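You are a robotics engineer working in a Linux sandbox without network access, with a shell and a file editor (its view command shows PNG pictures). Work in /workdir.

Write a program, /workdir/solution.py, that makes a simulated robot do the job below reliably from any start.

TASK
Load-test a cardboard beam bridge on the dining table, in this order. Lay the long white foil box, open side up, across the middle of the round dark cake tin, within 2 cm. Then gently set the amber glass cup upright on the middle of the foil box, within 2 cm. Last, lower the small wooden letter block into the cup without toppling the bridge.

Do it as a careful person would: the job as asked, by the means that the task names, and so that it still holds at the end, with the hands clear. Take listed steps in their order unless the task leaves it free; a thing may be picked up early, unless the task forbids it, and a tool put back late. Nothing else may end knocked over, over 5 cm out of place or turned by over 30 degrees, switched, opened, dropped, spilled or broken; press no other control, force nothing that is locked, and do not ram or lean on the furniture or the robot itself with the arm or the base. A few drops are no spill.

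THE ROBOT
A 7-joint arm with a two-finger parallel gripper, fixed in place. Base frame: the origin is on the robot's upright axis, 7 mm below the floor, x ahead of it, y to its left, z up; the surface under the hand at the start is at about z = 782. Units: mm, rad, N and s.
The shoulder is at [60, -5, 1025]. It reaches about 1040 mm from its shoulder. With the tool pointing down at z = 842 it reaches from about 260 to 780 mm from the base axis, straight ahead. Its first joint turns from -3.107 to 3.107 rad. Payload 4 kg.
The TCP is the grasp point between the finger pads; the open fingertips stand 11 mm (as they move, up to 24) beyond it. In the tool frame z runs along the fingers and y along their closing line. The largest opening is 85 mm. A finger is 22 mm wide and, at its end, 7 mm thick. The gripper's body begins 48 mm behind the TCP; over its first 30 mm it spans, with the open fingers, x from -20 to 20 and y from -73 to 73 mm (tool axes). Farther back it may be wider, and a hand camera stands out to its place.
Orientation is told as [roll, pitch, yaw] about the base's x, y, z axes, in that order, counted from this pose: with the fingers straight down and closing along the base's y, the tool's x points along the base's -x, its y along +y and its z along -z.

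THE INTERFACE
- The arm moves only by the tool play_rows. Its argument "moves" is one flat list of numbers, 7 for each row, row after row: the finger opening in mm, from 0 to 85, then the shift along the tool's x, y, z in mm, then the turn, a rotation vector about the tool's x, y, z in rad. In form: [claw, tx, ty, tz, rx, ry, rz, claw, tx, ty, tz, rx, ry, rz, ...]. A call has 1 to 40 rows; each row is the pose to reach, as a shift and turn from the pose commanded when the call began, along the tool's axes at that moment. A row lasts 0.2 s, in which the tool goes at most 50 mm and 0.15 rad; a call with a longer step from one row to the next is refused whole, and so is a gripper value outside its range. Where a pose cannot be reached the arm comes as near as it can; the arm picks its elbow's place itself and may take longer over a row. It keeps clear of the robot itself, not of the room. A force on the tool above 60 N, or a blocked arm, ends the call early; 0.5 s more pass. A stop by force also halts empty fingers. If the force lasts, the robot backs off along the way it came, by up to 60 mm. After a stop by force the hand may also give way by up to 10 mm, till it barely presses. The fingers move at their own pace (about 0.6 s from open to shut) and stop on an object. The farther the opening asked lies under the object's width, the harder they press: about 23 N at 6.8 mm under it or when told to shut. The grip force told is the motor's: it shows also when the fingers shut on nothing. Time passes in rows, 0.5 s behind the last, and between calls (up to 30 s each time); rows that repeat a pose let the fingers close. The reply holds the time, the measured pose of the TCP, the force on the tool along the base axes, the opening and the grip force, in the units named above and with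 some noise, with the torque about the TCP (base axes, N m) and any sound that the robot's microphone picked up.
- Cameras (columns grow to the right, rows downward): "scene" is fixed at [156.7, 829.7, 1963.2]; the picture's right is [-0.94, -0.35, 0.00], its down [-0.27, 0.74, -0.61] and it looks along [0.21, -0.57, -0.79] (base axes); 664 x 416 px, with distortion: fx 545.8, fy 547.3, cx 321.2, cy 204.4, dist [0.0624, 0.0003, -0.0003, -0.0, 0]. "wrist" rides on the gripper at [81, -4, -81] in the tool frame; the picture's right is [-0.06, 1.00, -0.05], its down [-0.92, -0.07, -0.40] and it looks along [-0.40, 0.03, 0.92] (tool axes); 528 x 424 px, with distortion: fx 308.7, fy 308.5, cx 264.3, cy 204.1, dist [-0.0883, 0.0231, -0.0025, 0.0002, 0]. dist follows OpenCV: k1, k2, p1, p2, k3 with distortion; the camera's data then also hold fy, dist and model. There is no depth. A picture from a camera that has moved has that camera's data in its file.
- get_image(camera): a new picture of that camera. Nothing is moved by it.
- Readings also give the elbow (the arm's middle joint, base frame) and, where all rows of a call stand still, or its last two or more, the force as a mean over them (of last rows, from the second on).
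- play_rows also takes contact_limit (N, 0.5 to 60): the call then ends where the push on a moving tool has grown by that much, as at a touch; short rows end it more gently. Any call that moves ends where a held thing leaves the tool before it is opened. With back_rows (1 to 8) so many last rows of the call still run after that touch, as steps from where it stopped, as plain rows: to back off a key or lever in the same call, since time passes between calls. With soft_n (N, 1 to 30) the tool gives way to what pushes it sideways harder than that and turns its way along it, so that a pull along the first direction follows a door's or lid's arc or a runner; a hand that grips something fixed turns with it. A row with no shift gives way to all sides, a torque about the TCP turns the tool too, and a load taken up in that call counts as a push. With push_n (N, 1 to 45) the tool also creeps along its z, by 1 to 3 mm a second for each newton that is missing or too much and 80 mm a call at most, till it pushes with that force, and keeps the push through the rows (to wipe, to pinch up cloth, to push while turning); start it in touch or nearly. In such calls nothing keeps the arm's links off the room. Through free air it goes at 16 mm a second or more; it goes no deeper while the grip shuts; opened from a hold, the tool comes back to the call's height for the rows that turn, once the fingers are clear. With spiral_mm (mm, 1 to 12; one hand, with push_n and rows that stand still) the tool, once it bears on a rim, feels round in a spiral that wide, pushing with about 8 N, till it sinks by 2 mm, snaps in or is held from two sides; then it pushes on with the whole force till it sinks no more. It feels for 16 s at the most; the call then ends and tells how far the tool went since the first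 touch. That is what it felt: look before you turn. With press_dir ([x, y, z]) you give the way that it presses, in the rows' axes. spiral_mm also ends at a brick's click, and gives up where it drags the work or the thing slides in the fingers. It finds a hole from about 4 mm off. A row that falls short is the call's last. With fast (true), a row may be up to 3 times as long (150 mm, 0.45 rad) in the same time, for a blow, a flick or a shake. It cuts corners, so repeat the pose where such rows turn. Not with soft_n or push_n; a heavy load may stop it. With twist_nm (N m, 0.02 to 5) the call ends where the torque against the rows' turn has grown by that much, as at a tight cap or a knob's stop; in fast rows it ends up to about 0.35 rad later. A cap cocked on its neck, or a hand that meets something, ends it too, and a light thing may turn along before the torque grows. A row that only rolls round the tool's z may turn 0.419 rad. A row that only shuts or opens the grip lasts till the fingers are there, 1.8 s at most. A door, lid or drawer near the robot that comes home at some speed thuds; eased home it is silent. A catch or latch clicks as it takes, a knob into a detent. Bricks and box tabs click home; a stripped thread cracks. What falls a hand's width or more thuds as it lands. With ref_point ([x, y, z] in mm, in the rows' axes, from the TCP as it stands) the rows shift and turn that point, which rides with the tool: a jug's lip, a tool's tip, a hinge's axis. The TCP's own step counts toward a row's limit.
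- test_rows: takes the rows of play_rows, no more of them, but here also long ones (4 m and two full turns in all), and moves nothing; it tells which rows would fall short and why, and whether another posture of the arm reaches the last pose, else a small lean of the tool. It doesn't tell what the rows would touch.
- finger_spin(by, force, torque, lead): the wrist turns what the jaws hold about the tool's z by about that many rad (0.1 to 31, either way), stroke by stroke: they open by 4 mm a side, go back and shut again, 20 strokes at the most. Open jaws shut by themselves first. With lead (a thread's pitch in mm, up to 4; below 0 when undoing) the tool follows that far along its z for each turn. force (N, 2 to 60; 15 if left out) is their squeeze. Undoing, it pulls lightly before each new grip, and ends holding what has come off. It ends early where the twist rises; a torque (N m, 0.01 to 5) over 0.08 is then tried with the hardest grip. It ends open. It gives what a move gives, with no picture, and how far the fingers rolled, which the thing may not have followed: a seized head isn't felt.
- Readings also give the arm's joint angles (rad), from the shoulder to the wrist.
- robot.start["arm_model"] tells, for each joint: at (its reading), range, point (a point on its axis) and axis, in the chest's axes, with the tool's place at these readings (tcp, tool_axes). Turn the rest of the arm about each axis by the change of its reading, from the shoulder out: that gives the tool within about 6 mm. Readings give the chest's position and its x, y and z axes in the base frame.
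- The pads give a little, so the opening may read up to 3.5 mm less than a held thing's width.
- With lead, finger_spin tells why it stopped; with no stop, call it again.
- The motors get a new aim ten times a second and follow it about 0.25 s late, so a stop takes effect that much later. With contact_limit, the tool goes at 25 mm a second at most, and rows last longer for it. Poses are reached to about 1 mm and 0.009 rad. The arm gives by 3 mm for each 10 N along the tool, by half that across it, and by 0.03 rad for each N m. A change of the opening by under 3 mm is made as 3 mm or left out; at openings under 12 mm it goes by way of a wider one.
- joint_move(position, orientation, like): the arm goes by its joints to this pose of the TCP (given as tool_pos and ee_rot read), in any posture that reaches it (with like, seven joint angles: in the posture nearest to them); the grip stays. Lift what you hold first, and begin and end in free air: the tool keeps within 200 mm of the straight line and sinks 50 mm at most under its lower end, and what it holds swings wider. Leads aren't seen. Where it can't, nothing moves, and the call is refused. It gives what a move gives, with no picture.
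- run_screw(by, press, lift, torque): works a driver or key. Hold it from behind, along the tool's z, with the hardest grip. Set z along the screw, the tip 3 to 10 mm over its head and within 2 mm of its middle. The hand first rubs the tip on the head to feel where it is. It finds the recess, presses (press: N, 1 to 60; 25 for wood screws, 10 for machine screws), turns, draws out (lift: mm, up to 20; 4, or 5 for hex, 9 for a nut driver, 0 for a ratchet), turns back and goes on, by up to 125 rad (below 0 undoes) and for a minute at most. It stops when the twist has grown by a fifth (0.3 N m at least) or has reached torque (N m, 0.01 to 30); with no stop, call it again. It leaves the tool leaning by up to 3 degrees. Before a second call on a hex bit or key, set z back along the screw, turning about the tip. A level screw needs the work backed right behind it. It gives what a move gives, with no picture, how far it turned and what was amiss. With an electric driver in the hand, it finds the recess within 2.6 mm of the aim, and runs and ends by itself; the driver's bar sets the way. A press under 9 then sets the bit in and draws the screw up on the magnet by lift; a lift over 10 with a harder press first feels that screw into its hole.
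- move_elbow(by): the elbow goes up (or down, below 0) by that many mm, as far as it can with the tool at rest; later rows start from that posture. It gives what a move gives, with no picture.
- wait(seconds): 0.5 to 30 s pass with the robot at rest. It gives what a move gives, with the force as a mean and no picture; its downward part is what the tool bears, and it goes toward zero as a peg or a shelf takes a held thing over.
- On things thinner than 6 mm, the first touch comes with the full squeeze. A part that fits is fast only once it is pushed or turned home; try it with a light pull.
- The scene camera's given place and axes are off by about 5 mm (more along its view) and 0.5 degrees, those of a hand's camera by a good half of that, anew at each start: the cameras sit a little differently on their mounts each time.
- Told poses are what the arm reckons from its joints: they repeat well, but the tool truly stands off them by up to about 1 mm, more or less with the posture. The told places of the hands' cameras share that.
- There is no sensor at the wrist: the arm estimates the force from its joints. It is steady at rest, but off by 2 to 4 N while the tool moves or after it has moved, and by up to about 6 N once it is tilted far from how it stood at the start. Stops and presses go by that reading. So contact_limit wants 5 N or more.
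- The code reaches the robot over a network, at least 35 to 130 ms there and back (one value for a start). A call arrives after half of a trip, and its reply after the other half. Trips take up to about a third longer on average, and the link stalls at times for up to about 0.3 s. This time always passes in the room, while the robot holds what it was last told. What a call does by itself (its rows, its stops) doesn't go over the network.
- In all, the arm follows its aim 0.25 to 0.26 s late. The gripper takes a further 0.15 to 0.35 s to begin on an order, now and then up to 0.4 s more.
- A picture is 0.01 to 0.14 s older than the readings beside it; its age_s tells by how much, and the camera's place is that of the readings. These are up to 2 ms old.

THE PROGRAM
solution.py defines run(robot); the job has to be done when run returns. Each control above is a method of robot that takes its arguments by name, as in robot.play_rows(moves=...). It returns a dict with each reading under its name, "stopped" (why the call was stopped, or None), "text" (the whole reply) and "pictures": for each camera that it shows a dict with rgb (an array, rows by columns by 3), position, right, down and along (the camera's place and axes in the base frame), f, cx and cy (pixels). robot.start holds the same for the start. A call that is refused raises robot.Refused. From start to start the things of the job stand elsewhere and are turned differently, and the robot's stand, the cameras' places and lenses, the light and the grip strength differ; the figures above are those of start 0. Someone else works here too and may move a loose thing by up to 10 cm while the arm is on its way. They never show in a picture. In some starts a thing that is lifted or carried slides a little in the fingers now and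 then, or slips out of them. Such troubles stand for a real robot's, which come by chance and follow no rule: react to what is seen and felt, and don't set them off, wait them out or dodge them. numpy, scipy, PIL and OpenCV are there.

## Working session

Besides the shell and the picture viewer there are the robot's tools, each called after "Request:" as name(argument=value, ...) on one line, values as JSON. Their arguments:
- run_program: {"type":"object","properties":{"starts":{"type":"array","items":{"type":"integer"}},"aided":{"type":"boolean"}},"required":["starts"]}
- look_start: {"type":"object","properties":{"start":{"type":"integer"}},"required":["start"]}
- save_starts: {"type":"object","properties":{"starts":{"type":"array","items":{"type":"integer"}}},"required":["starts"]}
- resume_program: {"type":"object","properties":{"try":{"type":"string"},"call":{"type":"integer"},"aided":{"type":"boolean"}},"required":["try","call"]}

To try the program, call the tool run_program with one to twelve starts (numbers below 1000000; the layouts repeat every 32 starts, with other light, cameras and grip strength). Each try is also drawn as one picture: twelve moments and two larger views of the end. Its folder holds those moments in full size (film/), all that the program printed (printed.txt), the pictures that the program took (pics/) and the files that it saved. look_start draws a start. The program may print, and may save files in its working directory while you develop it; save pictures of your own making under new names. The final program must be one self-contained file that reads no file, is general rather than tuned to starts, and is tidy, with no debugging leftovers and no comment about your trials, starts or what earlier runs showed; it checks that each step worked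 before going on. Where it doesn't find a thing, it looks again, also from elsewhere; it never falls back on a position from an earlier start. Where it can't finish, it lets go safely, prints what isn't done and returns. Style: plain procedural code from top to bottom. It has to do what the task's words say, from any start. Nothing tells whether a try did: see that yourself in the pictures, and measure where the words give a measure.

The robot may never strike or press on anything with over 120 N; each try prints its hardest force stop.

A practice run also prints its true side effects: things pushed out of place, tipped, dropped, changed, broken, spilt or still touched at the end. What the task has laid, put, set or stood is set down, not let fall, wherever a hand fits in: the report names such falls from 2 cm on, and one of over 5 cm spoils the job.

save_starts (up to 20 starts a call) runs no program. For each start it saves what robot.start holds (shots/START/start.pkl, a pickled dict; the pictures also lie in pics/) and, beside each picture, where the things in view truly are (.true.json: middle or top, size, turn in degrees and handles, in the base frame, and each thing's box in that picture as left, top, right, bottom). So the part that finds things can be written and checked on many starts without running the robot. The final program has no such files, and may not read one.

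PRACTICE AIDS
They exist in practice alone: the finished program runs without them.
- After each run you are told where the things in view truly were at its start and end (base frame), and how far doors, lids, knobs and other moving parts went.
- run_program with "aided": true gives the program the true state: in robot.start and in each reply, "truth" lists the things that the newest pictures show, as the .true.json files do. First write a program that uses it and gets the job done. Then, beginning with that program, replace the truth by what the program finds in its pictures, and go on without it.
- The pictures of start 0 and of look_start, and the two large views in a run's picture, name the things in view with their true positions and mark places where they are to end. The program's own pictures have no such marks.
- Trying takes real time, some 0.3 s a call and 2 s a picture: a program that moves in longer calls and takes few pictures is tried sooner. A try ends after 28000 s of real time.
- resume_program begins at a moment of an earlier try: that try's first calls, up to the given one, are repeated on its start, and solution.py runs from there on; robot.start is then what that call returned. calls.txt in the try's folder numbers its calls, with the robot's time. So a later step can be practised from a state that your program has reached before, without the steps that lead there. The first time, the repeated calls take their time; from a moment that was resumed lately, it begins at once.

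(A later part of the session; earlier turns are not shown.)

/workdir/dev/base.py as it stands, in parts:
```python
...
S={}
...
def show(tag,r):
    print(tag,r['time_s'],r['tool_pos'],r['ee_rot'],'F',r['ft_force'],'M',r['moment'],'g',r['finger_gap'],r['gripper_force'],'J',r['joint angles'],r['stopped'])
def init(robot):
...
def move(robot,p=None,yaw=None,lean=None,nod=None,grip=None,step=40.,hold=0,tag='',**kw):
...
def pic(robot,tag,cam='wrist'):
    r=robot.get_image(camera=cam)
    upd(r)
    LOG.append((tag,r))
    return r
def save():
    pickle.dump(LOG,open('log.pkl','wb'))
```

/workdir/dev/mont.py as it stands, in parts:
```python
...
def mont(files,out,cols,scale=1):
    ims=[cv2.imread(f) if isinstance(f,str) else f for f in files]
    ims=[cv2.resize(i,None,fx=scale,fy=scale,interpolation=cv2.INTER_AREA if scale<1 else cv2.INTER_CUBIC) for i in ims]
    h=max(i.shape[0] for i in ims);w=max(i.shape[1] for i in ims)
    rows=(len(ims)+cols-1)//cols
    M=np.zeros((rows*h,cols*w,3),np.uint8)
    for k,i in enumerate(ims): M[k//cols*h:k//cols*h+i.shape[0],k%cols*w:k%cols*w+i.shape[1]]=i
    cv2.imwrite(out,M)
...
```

View /tmp/a.png

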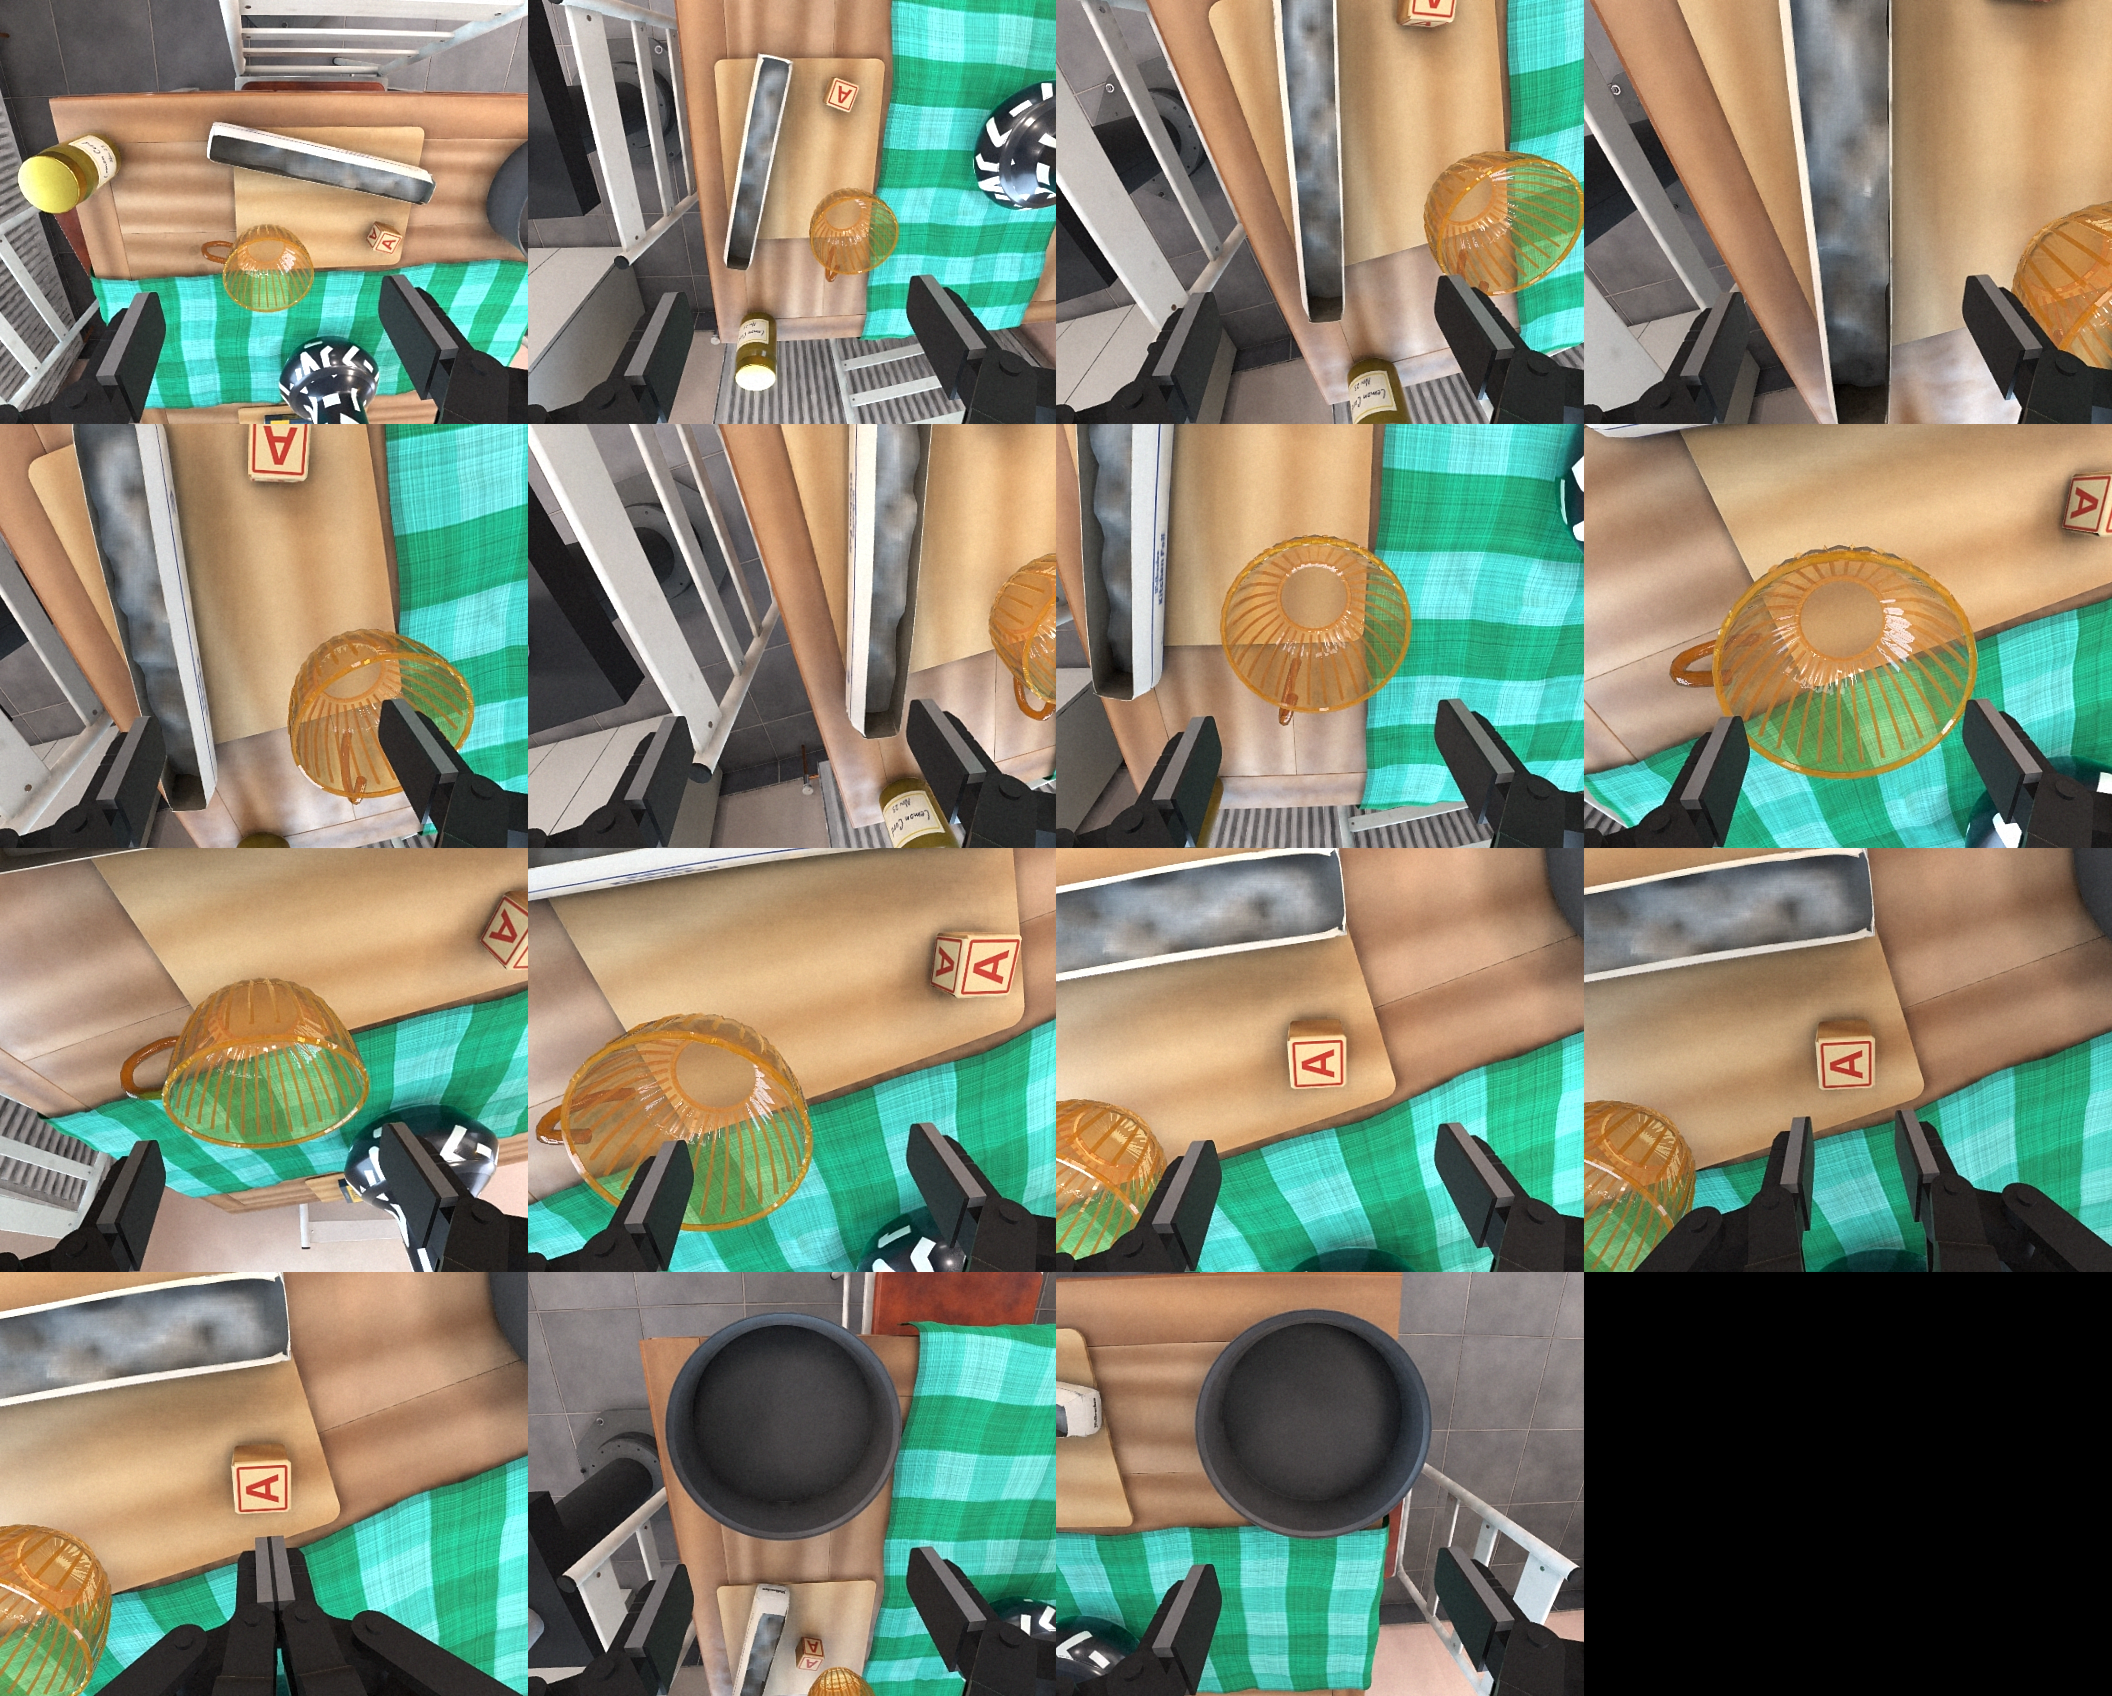

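```bash
cd /workdir; cat > dev/geo.py <<'E'
import numpy as np,cv2,pickle
np.set_printoptions(precision=2,suppress=True,linewidth=200)
def project(p,X):
    X=np.asarray(X,float)
    c=(X-p['position'])@np.array([p['right'],p['down'],p['along']]).T
    x,y=c[...,0]/c[...,2],c[...,1]/c[...,2]
    k1,k2,p1,p2,k3=p['dist']; r2=x*x+y*y; g=1+r2*(k1+r2*(k2+r2*k3))
    return np.stack([p['f']*(x*g+2*p1*x*y+p2*(r2+2*x*x))+p['cx'],p['fy']*(y*g+p1*(r2+2*y*y)+2*p2*x*y)+p['cy']],-1)
def circ(c,r,n=120):
    a=np.linspace(0,2*np.pi,n)
    return np.array(c)+r*np.c_[np.cos(a),np.sin(a),0*a]
def big(p,s): return cv2.resize(np.ascontiguousarray(p['rgb'][...,::-1]),None,fx=s,fy=s,interpolation=cv2.INTER_CUBIC)
def dots(im,p,X,s,col=(255,0,0),r=1):
    for u in project(p,X).reshape(-1,2):
        if np.all(np.abs(u)<3000): cv2.circle(im,(int(round((u[0]+.5)*s-.5)),int(round((u[1]+.5)*s-.5))),r,col,-1)
E
python3 - <<'E'
import sys; sys.path.insert(0,'dev')
from geo import *; from mont import mont
L=pickle.load(open('runs/003_start0/log.pkl','rb'))
ims=[]
for i in (4,6,7,8):
    p=L[i+0][1]['pictures']['wrist'] if i!=4 else L[3][1]['pictures']['wrist']
    s=3;im=big(p,s)
    dots(im,p,circ([611.5,-132.5,868],57.5,60),s)
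    dots(im,p,circ([611.5,-132.5,787],30,40),s,(0,0,0))
    u=project(p,[611.5,-132.5,845]); x0=int(np.clip(u[0]-170,0,528-330));y0=int(np.clip(u[1]-130,0,424-270))
    ims.append(im[y0*s:(y0+270)*s,x0*s:(x0+330)*s])
mont(ims,'/tmp/a.png',2)
print(L[5][1]['truth'])
E
```

```text
[{'name': 'kitchen foil box', 'centre': [477.0, -51.0, 811.0], 'size': [312.0, 48.0, 48.0], 'yaw': -106.0, 'tilt': 0, 'foot_top_z': [787.0, 835.0]}, {'name': 'cake tin', 'centre': [548.0, 326.0, 819.0], 'size': [210.0, 207.0, 75.0], 'yaw': 20.0, 'tilt': 0, 'foot_top_z': [782.0, 857.0]}, {'name': 'ribbed glass cup', 'centre': [605.0, -151.0, 828.0], 'size': [159.0, 119.0, 82.0], 'yaw': -110.0, 'tilt': 0, 'foot_top_z': [787.0, 869.0]}, {'name': 'letter block', 'centre': [602.0, 49.0, 805.0], 'size': [35.0, 35.0, 35.0], 'yaw': 159.0, 'tilt': 0, 'foot_top_z': [787.0, 822.0]}, {'name': 'wooden place mat', 'centre': [546.0, -40.0, 785.0], 'size': [272.0, 230.0, 5.0], 'yaw': -92.0, 'tilt': 0, 'foot_top_z': [782.0, 787.0]}, {'name': 'patterned vase', 'centre': [879.0, -32.0, 903.0], 'size': [185.0, 180.0, 240.0], 'yaw': -72.0, 'tilt': 0, 'foot_top_z': [783.0, 1023.0]}, {'name': 'preserve jar', 'centre': [453.0, -362.0, 842.0], 'size': [70.0, 70.0, 120.0], 'yaw': -161.0, 'tilt': 0, 'foot_top_z': [782.0, 902.0]}, {'name': 'table runner', 'centre': [845.0, -15.0, 779.0], 'corners': [[1001.0, -447.0, 756.0], [1042.0, 404.0, 749.0], [690.0, 421.0, 722.0], [648.0, -435.0, 737.0]], 'top_z': 785.0, 'own_corners': [[690.0, 421.0, 722.0], [648.0, -435.0, 737.0], [997.0, -448.0, 728.0], [1039.0, 405.0, 730.0]], 'lies_open': 0.91}, {'name': 'right table leaf', 'centre': [793.0, -279.0, 743.0], 'handles': [[507.0, -411.0, 743.0]], 'moves': 'slides', 'axis': [-0.04, -1.0, 0.0], 'now': 0.0, 'shut_open': [0.0, 250.0]},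 {'name': 'dried grass bouquet', 'centre': [864.0, -32.0, 1156.0], 'size': [457.0, 203.0, 731.0], 'yaw': -92.0, 'tilt': 0, 'foot_top_z': [791.0, 1522.0]}]
```

View /tmp/a.png

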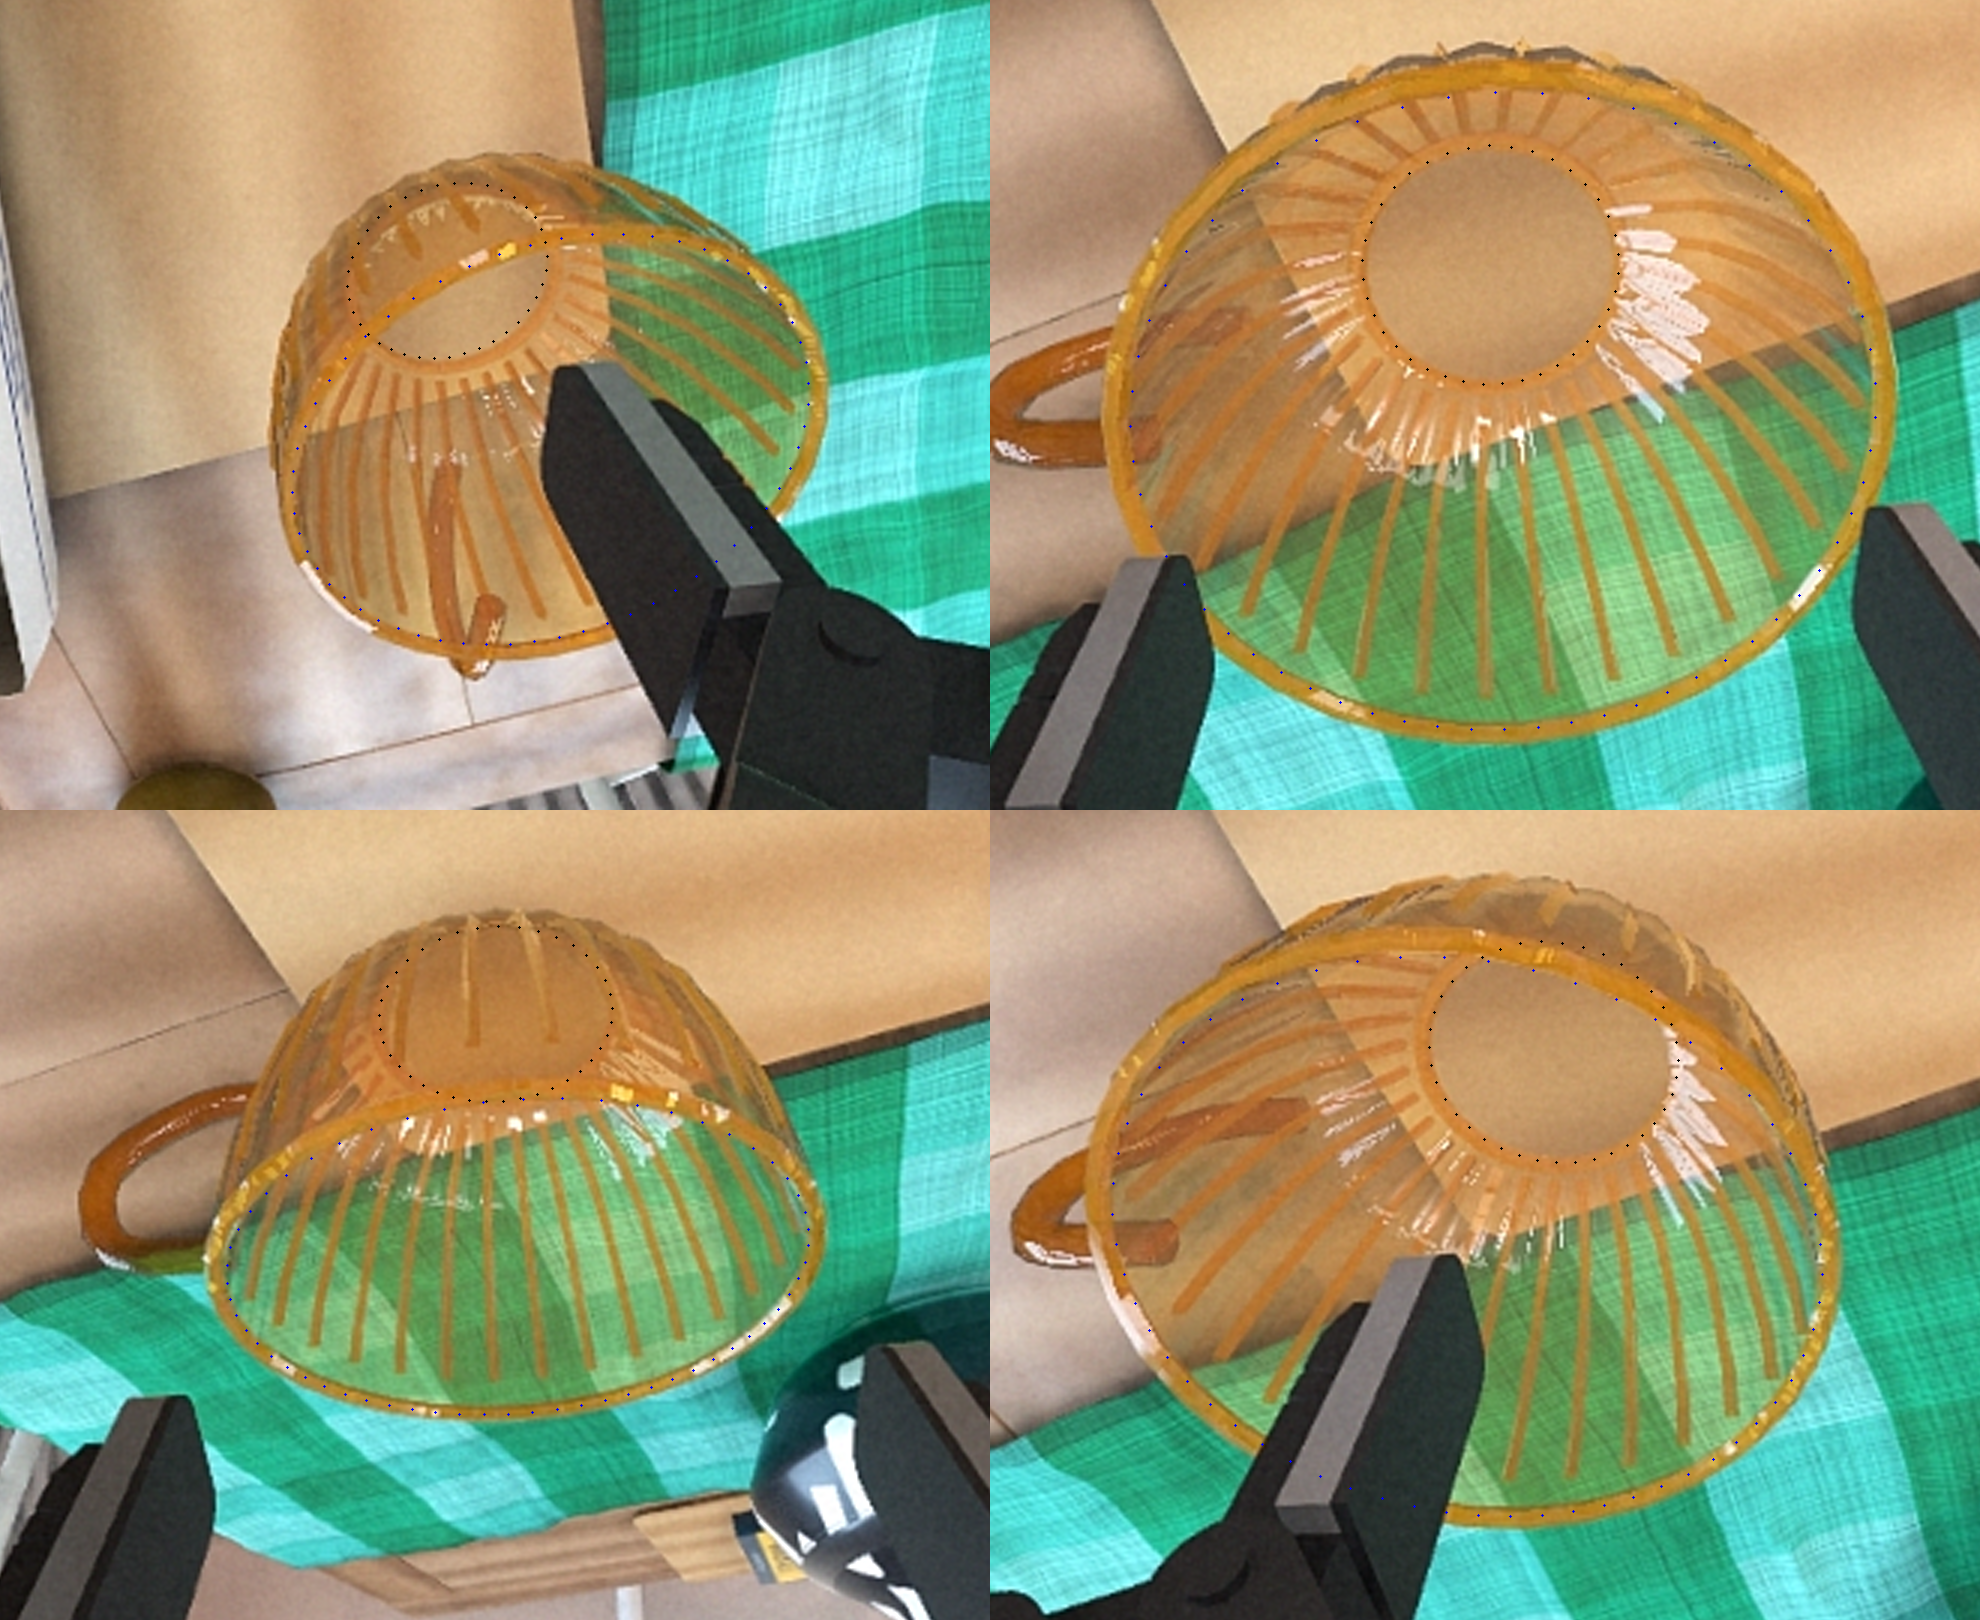

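```bash
cd /workdir; cat dev/base.py > solution.py; cat >> solution.py <<'E'
N=('kitchen foil box','cake tin','ribbed glass cup','letter block')
def rep(tag):
    for n in N:
        t=S['T'][n]; print('     ',tag,n,t['centre'],t.get('yaw'),t.get('tilt'),t.get('foot_top_z'))
def near(a,ref,per): return a+per*round((ref-a)/per)
def unit(a): return np.array([np.cos(a),np.sin(a),0])
def run(robot):
    try: job(robot)
    finally: save()
def job(robot):
    init(robot)
    T=S['T']; d=np.radians
    z=T[N[0]]['foot_top_z'][0]
    up=np.array([0,0,1.])
    move(robot,[S['p'][0],S['p'][1],1180])
    move(robot,[480,0,1180],d(-90),tag='over'); pic(robot,'over')
    move(robot,[480,300,1180],d(-90),tag='over'); pic(robot,'over')
    # box
    for k in range(4):
        b=np.array(T[N[0]]['centre']); y=near(d(T[N[0]]['yaw']),d(-110),np.pi)
        move(robot,[b[0],b[1],z+290],y,grip=85,tag='box'); pic(robot,'boxhi')
        move(robot,[b[0],b[1],z+85],y,tag='box'); pic(robot,'boxlo')
        if np.linalg.norm(T[N[0]]['centre']-b)<4: break
    move(robot,[b[0],b[1],z+32],step=5,contact_limit=8,tag='boxdown'); pic(robot,'boxat')
    move(robot,grip=42,hold=3,tag='boxgrip'); pic(robot,'boxgrip'); rep('grip')
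    move(robot,[b[0],b[1],z+200],step=20,tag='boxup'); pic(robot,'boxheld'); rep('held')
    t=np.array(T[N[1]]['centre']); zt=T[N[1]]['foot_top_z'][1]
    move(robot,[t[0],t[1],zt+150],d(-90),step=25,tag='overtin'); pic(robot,'boxovertin'); rep('held')
    t=np.array(T[N[1]]['centre'])
    move(robot,[t[0],t[1],zt+32+12],step=20,tag='overtin'); pic(robot,'boxovertin2'); pic(robot,'boxovertin2','scene'); rep('held')
    move(robot,[t[0],t[1],zt+32-8],step=1,contact_limit=5,tag='boxset'); pic(robot,'boxset'); rep('set')
    move(robot,grip=70,hold=3,tag='open')
    move(robot,[t[0],t[1],zt+130],step=20,tag='up'); move(robot,grip=85,hold=2); pic(robot,'bridgelo'); rep('free')
    move(robot,[t[0],t[1],zt+290],tag='up'); pic(robot,'bridgehi')
    # cup
    for k in range(4):
        c0=np.array(T[N[2]]['centre']); h=d(T[N[2]]['yaw']); c=c0-20*unit(h); c[2]=T[N[2]]['foot_top_z'][1]
        y=near(h+np.pi/2,d(-90),2*np.pi)
        move(robot,c+150*up,y,lean=0,grip=85,tag='cup'); pic(robot,'cuphi')
        g=c-57.5*unit(h)
        move(robot,g+45*up-5*unit(h),y,lean=0.1,grip=36,hold=1,tag='cup'); pic(robot,'cuplo')
        if np.linalg.norm(T[N[2]]['centre']-c0)<4: break
    move(robot,g,step=5,contact_limit=8,tag='cupdown'); pic(robot,'cupat'); rep('at')
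    show('wait',robot.wait(seconds=0.5))
    move(robot,grip=0,hold=3,tag='cupgrip'); pic(robot,'cupgrip'); rep('grip')
    move(robot,g+30*up,step=6,hold=2,tag='cupup'); pic(robot,'cupheld'); rep('held')
    move(robot,g+200*up,step=20,hold=2,tag='cupup'); pic(robot,'cupheld'); rep('held')
    b=np.array(T[N[0]]['centre']); b[2]=T[N[0]]['foot_top_z'][1]; h2=near(d(T[N[0]]['yaw']),d(-90),np.pi)
    g2=b-(57.5+8)*unit(h2)+82*up
    move(robot,g2+70*up,h2+np.pi/2,step=20,tag='cupover'); pic(robot,'cupover'); rep('over')
    move(robot,g2+15*up,step=10,hold=2,tag='cupover'); pic(robot,'cupover2'); pic(robot,'cupover2','scene'); rep('over')
    move(robot,g2-8*up,step=0.7,contact_limit=5,tag='cupset'); pic(robot,'cupset'); rep('set')
    show('wait',robot.wait(seconds=0.5))
    move(robot,grip=30,hold=3,tag='open'); pic(robot,'cupopen'); rep('open')
    move(robot,S['p']+60*up-6*unit(h2),step=10,tag='up')
    move(robot,b+240*up,lean=0,grip=85,tag='up'); pic(robot,'cupon'); rep('on')
    # block
    for k in range(4):
        q=np.array(T[N[3]]['centre']); y=near(d(T[N[3]]['yaw']),d(-70),np.pi/2)
        move(robot,[q[0],q[1],z+300],y,grip=60,tag='blk')
        move(robot,[q[0],q[1],z+150],y,grip=60,tag='blk'); pic(robot,'blkhi')
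        move(robot,[q[0],q[1],z+70],y,tag='blk'); pic(robot,'blklo')
        if np.linalg.norm(T[N[3]]['centre']-q)<4: break
    move(robot,[q[0],q[1],z+38],step=5,contact_limit=8,tag='blkdown'); pic(robot,'blkat')
    move(robot,grip=25,hold=3,tag='blkgrip')
    move(robot,[q[0],q[1],z+290],step=25,tag='blkup'); pic(robot,'blkheld'); rep('held')
    c0=np.array(T[N[2]]['centre']); h=d(T[N[2]]['yaw']); c=c0-20*unit(h); c[2]=T[N[2]]['foot_top_z'][0]
    move(robot,c+170*up,d(0),step=25,tag='blkover'); pic(robot,'blkover'); rep('over')
    move(robot,c+75*up,step=10,tag='blkover'); pic(robot,'blkover2')
    move(robot,c+35*up,step=1,contact_limit=5,tag='blkset'); pic(robot,'blkset'); pic(robot,'blkset','scene'); rep('set')
    move(robot,grip=43,hold=3,tag='open'); pic(robot,'blkopen'); rep('open')
    move(robot,c+130*up,step=10,tag='up')
    move(robot,c+240*up,grip=85,tag='up'); pic(robot,'end'); rep('end')
E
cp solution.py dev/aided1.py
```

```text
(no output)
```

Request:
run_program(starts=[1], aided=true)

```text
start 1: the program ran to its end; ended at 121 s after 88 calls; force stops 2, the hardest at 76 N; side effects: mat near was pushed out of place; picture: runs/004_start1/film.png
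truly, at the start (base frame, mm): kitchen foil box middle [525.0, -13.0, 807.0], turned -97.0 degrees; cake tin middle [607.0, 377.0, 816.0], turned -179.0 degrees; ribbed glass cup middle [664.0, -105.0, 824.0], turned -107.0 degrees; letter block middle [636.0, 101.0, 801.0], turned 38.0 degrees; preserve jar middle [577.0, -308.0, 844.0], turned -116.0 degrees; wooden place mat middle [603.0, 15.0, 781.0], turned -89.0 degrees
truly, at the end (base frame, mm): kitchen foil box middle [604.0, 430.0, 878.0], turned -86.0 degrees; cake tin middle [607.0, 378.0, 816.0], turned -179.0 degrees; ribbed glass cup middle [631.0, -144.0, 824.0], turned -108.0 degrees; letter block middle [640.0, -124.0, 806.0], turned 94.0 degrees; wooden place mat middle [564.0, -83.0, 781.0], turned -99.0 degrees; preserve jar middle [577.0, -308.0, 844.0], turned -116.0 degrees; patterned vase middle [935.0, 40.0, 892.0], turned -70.0 degrees; table runner middle [900.0, 55.0, 776.0], its own corners [[723.0, 486.0, 720.0], [725.0, -378.0, 734.0], [1074.0, -372.0, 725.0], [1072.0, 489.0, 728.0]], 92% lying open
truly, parts that move: left table leaf slides from 0 (shut) to 250 (open) mm: 0 at the start, 0 to 0 on the way, 0 at the end
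m after the stop); the commanded pose is now the measured one
time_s: 114.7
tool_pos: [610.2, -125.3, 845.3]
ee_rot: [0.002, -0.099, -0.033]
ft_force: [-0.1, 0.0, 1.0]
moment: [-0.12, 0.12, 0.04]
finger_gap: 34.8
gripper_force: 58.5
joint angles: [-0.62, 0.852, -0.703, 1.452, 0.62, 0.96, 2.885]
elbow: [312.0, -188.0, 1305.1]
joints allow a turn about the tool's z of: [6.283, -0.349]
chest position: [0.0, 0.0, 1024.9]
chest axes: [[1.0, 0.0, 0.0], [0.0, 1.0, 0.0], [0.0, 0.0, 1.0]]
stops so far: 2, the hardest at 76 N
stopped in row 3: the force on the tool changed by as much as was asked; the commanded pose now lies on the row's line, as far along as the tool got
  cmd [ 605.838 -124.594  758.   ] [0. 0. 0.]
blkset 114.7 [610.2, -125.3, 845.3] [0.002, -0.099, -0.033] F [-0.1, 0.0, 1.0] M [-0.12, 0.12, 0.04] g 34.8 58.5 J [-0.62, 0.852, -0.703, 1.452, 0.62, 0.96, 2.885] stopped in row 3: the force on the tool changed by as much as was asked; the commanded pose now lies on the row's line, as far along as the tool got
      set kitchen foil box [604.0, 430.0, 878.0] -86.0 0 [854.0, 902.0]
      set cake tin [607.0, 378.0, 816.0] -179.0 0 [779.0, 854.0]
      set ribbed glass cup [633.0, -143.0, 824.0] -108.0 0 [783.0, 866.0]
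      set letter block [615.0, -125.0, 837.0] 88.0 8 [817.0, 856.0]
  cmd [ 610.2 -125.3  845.3] [0. 0. 0.]
open 116.9 [609.0, -126.1, 846.4] [-0.002, -0.098, -0.031] F [0.5, 1.3, 1.8] M [-0.23, 0.1, -0.07] g 43.7 1.0 J [-0.62, 0.848, -0.702, 1.456, 0.62, 0.96, 2.885] None
      open kitchen foil box [604.0, 430.0, 878.0] -86.0 0 [854.0, 902.0]
      open cake tin [607.0, 378.0, 816.0] -179.0 0 [779.0, 854.0]
      open ribbed glass cup [633.0, -143.0, 825.0] -107.0 0 [783.0, 866.0]
      open letter block [641.0, -123.0, 806.0] 95.0 0 [788.0, 824.0]
  cmd [ 605.838 -124.594  853.   ] [0. 0. 0.]
up 117.9 [603.6, -125.6, 852.0] [0.002, -0.1, -0.033] F [-0.6, -0.3, 1.5] M [0.06, -0.11, -0.09] g 43.7 0.0 J [-0.632, 0.833, -0.71, 1.471, 0.613, 0.962, 2.889] None
  cmd [ 605.838 -124.594  963.   ] [0. 0. 0.]
up 120.4 [592.6, -126.2, 961.5] [0.003, -0.1, -0.032] F [0.2, -1.0, -0.2] M [0.11, -0.03, 0.0] g 84.8 0.1 J [-0.679, 0.693, -0.798, 1.354, 0.508, 1.199, 2.972] None
      end kitchen foil box [604.0, 430.0, 878.0] -86.0 0 [854.0, 902.0]
      end cake tin [607.0, 378.0, 816.0] -179.0 0 [779.0, 854.0]
      end ribbed glass cup [631.0, -144.0, 824.0] -108.0 0 [783.0, 866.0]
      end letter block [640.0, -124.0, 806.0] 94.0 0 [788.0, 823.0]
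```

```bash
cd /workdir; grep -v -E "^(time_s|tool_pos|ee_rot|ft_force|moment|finger_gap|gripper_force|joint|elbow|chest)" runs/004_start1/printed.txt | sed 's/ J \[.*\]//' | cut -c1-200 | grep -v -E "cake tin|letter block" | head -90
```

```text
  cmd [ 430.3 -162.1 1180. ] [-6.283  0.     0.   ]
 1.2 [430.4, -162.0, 1180.1] [-0.002, -0.002, 0.0] F [-0.6, 0.4, -0.9] M [-0.01, -0.1, 0.02] g 85.3 0.1 None
  cmd [ 480.    0. 1180.] [-1.571  0.     0.   ]
over 8.7 [480.5, -0.4, 1180.1] [-0.005, -0.002, -1.569] F [-1.0, -1.8, -0.7] M [0.18, -0.3, 0.12] g 85.3 0.1 None
  cmd [ 480.  300. 1180.] [-1.571  0.     0.   ]
over 11.2 [479.8, 300.3, 1179.6] [-0.005, -0.004, -1.572] F [0.0, -0.1, 0.7] M [-0.17, 0.01, 0.04] g 85.3 0.0 None
  cmd [ 525.  -13. 1073.] [-1.693  0.     0.   ]
box 14.5 [525.4, -11.6, 1073.9] [0.0, 0.0, -1.693] F [1.3, -0.4, 1.0] M [-0.05, 0.2, -0.01] g 85.3 0.1 None
  cmd [525. -13. 868.] [-1.693  0.     0.   ]
box 17.2 [525.1, -12.8, 868.4] [-0.002, 0.0, -1.693] F [0.2, 0.0, 0.8] M [0.0, 0.15, 0.05] g 85.3 0.1 None
  cmd [525. -13. 815.] [-1.693  0.     0.   ]
boxdown 20.2 [525.1, -12.5, 815.0] [-0.002, 0.0, -1.693] F [-0.2, 0.4, -0.4] M [0.01, -0.13, 0.03] g 85.3 0.1 None
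  cmd [525. -13. 815.] [-1.693  0.     0.   ]
boxgrip 22.6 [525.2, -12.5, 815.6] [-0.002, 0.0, -1.693] F [0.4, 0.1, 1.4] M [-0.08, 0.18, -0.08] g 45.5 29.2 None
      grip kitchen foil box [525.0, -13.0, 807.0] -97.0 0 [783.0, 831.0]
      grip ribbed glass cup [664.0, -105.0, 824.0] -107.0 0 [783.0, 866.0]
  cmd [525. -13. 983.] [-1.693  0.     0.   ]
boxup 25.3 [525.1, -12.6, 983.4] [-0.002, 0.0, -1.693] F [0.7, -1.8, -1.1] M [0.31, 0.17, 0.0] g 45.5 28.7 None
      held kitchen foil box [525.0, -13.0, 975.0] -97.0 0 [951.0, 999.0]
      held ribbed glass cup [664.0, -105.0, 824.0] -107.0 0 [783.0, 866.0]
  cmd [ 607.  377. 1004.] [-1.571  0.     0.   ]
overtin 29.3 [607.9, 376.8, 1004.4] [-0.004, -0.002, -1.574] F [0.1, -2.1, -3.3] M [0.38, -0.12, 0.05] g 45.5 28.4 None
      held kitchen foil box [607.0, 377.0, 995.0] -90.0 0 [970.0, 1019.0]
      held ribbed glass cup [664.0, -105.0, 824.0] -107.0 0 [783.0, 866.0]
  cmd [607. 377. 898.] [-1.571  0.     0.   ]
overtin 31.4 [607.7, 376.7, 898.0] [-0.004, 0.0, -1.574] F [0.3, -0.9, -1.5] M [0.07, -0.01, 0.01] g 45.5 28.6 None
      held kitchen foil box [607.0, 377.0, 889.0] -90.0 0 [865.0, 914.0]
      held ribbed glass cup [664.0, -105.0, 824.0] -107.0 0 [783.0, 866.0]
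stopped in row 17: the force on the tool changed by as much as was asked; the commanded pose now lies on the row's line, as far along as the tool got
  cmd [607. 377. 878.] [-1.571  0.     0.   ]
boxset 35.7 [608.0, 377.5, 886.3] [-0.002, 0.0, -1.572] F [-0.2, 0.1, 1.0] M [0.11, -0.04, 0.07] g 45.5 28.9 stopped in row 17: the force on the tool changed by as much as was asked; the commanded pos
      set kitchen foil box [608.0, 377.0, 878.0] -90.0 0 [854.0, 902.0]
      set ribbed glass cup [664.0, -105.0, 824.0] -107.0 0 [783.0, 866.0]
  cmd [608.  377.5 886.3] [-1.571  0.     0.   ]
open 37.7 [608.0, 377.5, 886.2] [-0.002, 0.0, -1.575] F [0.8, 0.8, 1.2] M [-0.22, 0.09, 0.03] g 69.9 0.1 None
  cmd [607. 377. 984.] [-1.571  0.     0.   ]
up 39.3 [605.8, 376.9, 983.3] [-0.002, 0.0, -1.572] F [-0.8, -0.4, -0.1] M [0.05, -0.07, 0.04] g 69.9 0.1 None
  cmd [607. 377. 984.] [-1.571  0.     0.   ]
 40.9 [606.2, 376.5, 983.9] [-0.002, 0.0, -1.572] F [-0.2, -1.1, -0.5] M [0.13, -0.01, 0.06] g 84.8 0.0 None
      free kitchen foil box [608.0, 377.0, 878.0] -90.0 0 [854.0, 902.0]
      free ribbed glass cup [664.0, -105.0, 824.0] -107.0 0 [783.0, 866.0]
  cmd [ 607.  377. 1144.] [-1.571  0.     0.   ]
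up 42.6 [606.4, 377.0, 1032.5] [0.0, 0.002, -1.572] F [-0.7, -0.3, -0.9] M [-0.01, -0.03, 0.1] g 84.8 0.1 None
  cmd [ 669.847  -85.874 1016.   ] [-0.297  0.     0.   ]
cup 46.5 [668.9, -88.0, 904.2] [0.002, 0.0, -0.299] F [0.1, -0.9, -0.9] M [0.04, -0.1, 0.09] g 84.8 0.1 None
  cmd [688.121 -26.105 911.   ] [-0.297  0.1    0.   ]
cup 48.3 [690.2, -28.7, 812.0] [-0.133, -0.021, -0.302] F [-2.3, -2.5, 17.7] M [-0.94, 0.04, -0.02] g 36.9 7.0 None
  cmd [ 676.863  -77.617 1101.   ] [-0.838  0.     0.   ]
cup 50.0 [675.7, -77.9, 989.9] [0.001, 0.0, -0.839] F [1.4, -1.3, 0.6] M [0.2, 0.15, 0.16] g 85.3 0.1 None
  cmd [723.309 -35.797 996.   ] [-0.838  0.1    0.   ]
cup 52.3 [722.4, -36.3, 884.2] [-0.098, -0.002, -0.841] F [-0.3, -0.3, 0.1] M [0.05, -0.07, 0.09] g 36.4 0.1 None
  cmd [ 679.142  -87.858 1016.   ] [-0.785  0.     0.   ]
cup 54.2 [678.1, -88.3, 904.4] [-0.002, -0.002, -0.786] F [0.4, 0.3, -0.2] M [-0.04, 0.01, 0.07] g 85.3 0.0 None
  cmd [723.336 -43.664 911.   ] [-0.785  0.1    0.   ]
cup 56.0 [723.0, -46.4, 810.9] [-0.117, -0.009, -0.791] F [-3.2, -2.2, 18.2] M [-0.65, 0.72, -0.01] g 37.2 6.9 None
  cmd [ 687.856  -83.679 1090.   ] [-0.698  0.     0.   ]
cup 58.7 [686.8, -84.1, 977.6] [-0.001, -0.002, -0.698] F [1.5, -0.3, 1.0] M [0.04, 0.24, 0.13] g 85.3 0.0 None
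  cmd [728.03  -35.801 985.   ] [-0.698  0.1    0.   ]
cup 61.2 [727.3, -36.2, 872.8] [-0.096, -0.005, -0.702] F [1.7, 0.3, -0.7] M [0.12, 0.33, 0.02] g 36.4 0.1 None
  cmd [724.816 -39.632 940.   ] [-0.698  0.1    0.   ]
cupdown 64.0 [724.4, -40.5, 827.8] [-0.096, -0.005, -0.702] F [-0.7, -0.7, 1.7] M [0.11, -0.09, 0.13] g 36.4 0.0 None
      at kitchen foil box [608.0, 377.0, 878.0] -90.0 0 [854.0, 902.0]
      at ribbed glass cup [595.0, -150.0, 824.0] -100.0 51 [723.0, 924.0]
wait 65.3 [724.5, -40.3, 828.3] [-0.096, -0.005, -0.702] F [-0.8, -0.7, 1.6] M [0.11, -0.11, 0.13] g 36.4 0.2 None
  cmd [724.816 -39.632 940.   ] [-0.698  0.1    0.   ]
cupgrip 67.3 [724.5, -40.4, 828.3] [-0.098, 0.004, -0.702] F [-0.7, 1.2, 2.0] M [-0.16, -0.15, 0.13] g 0.0 57.4 None
      grip kitchen foil box [608.0, 377.0, 878.0] -90.0 0 [854.0, 902.0]
      grip ribbed glass cup [595.0, -150.0, 824.0] -100.0 51 [723.0, 924.0]
  cmd [724.816 -39.632 970.   ] [-0.698  0.1    0.   ]
cupup 69.5 [724.4, -40.8, 858.4] [-0.098, 0.004, -0.702] F [-0.2, -0.8, 0.1] M [0.11, -0.1, 0.04] g 0.0 57.4 None
      held kitchen foil box [608.0, 377.0, 878.0] -90.0 0 [854.0, 902.0]
      held ribbed glass cup [595.0, -150.0, 824.0] -100.0 51 [723.0, 924.0]
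  cmd [ 724.816  -39.632 1140.   ] [-0.698  0.1    0.   ]
cupup 75.8 [721.9, -40.5, 998.9] [-0.096, -0.009, -0.698] F [0.4, -0.8, -1.0] M [0.11, -0.03, 0.02] g 0.0 57.5 None
      held kitchen foil box [608.0, 377.0, 878.0] -90.0 0 [854.0, 902.0]
      held ribbed glass cup [595.0, -150.0, 824.0] -100.0 51 [723.0, 924.0]
  cmd [ 608.   442.5 1054. ] [0.  0.1 0. ]
cupover 82.2 [609.0, 421.0, 924.4] [-0.096, -0.024, -0.03] F [0.9, -2.3, 12.4] M [-0.13, -0.3, 0.02] g 0.0 58.0 None
      over kitchen foil box [597.0, 419.0, 878.0] -87.0 0 [854.0, 902.0]
      over ribbed glass cup [595.0, -150.0, 824.0] -100.0 51 [723.0, 924.0]
stops so far: 1, the hardest at 66 N
stopped in row 6: the force on the tool passed its limit at 66 N (the readings are from after the stop); the commanded pose is now the measured one
  cmd [608.  442.5 999. ] [-0.   0.1  0. ]
cupover 84.2 [614.5, 424.1, 924.8] [-0.078, -0.07, -0.026] F [-1.5, -1.1, 4.5] M [0.06, -0.05, -0.02] g 0.0 57.2 stopped in row 6: the force on the tool passed its limit at 66 N (the readings are from
      over kitchen foil box [603.0, 422.0, 878.0] -86.0 2 [854.0, 903.0]
      over ribbed glass cup [595.0, -150.0, 824.0] -100.0 51 [723.0, 924.0]
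stops so far: 1, the hardest at 66 N
stopped in row 6: the force on the tool changed by as much as was asked; the commanded pose now lies on the row's line, as far along as the tool got
  cmd [608.  442.5 976. ] [-0.   0.1  0. ]
cupset 86.3 [614.9, 424.4, 925.3] [-0.078, -0.065, -0.028] F [-0.5, 0.2, 0.5] M [-0.14, -0.05, 0.12] g 0.0 57.4 stopped in row 6: the force on the tool changed by as much as was asked; the commanded p
```

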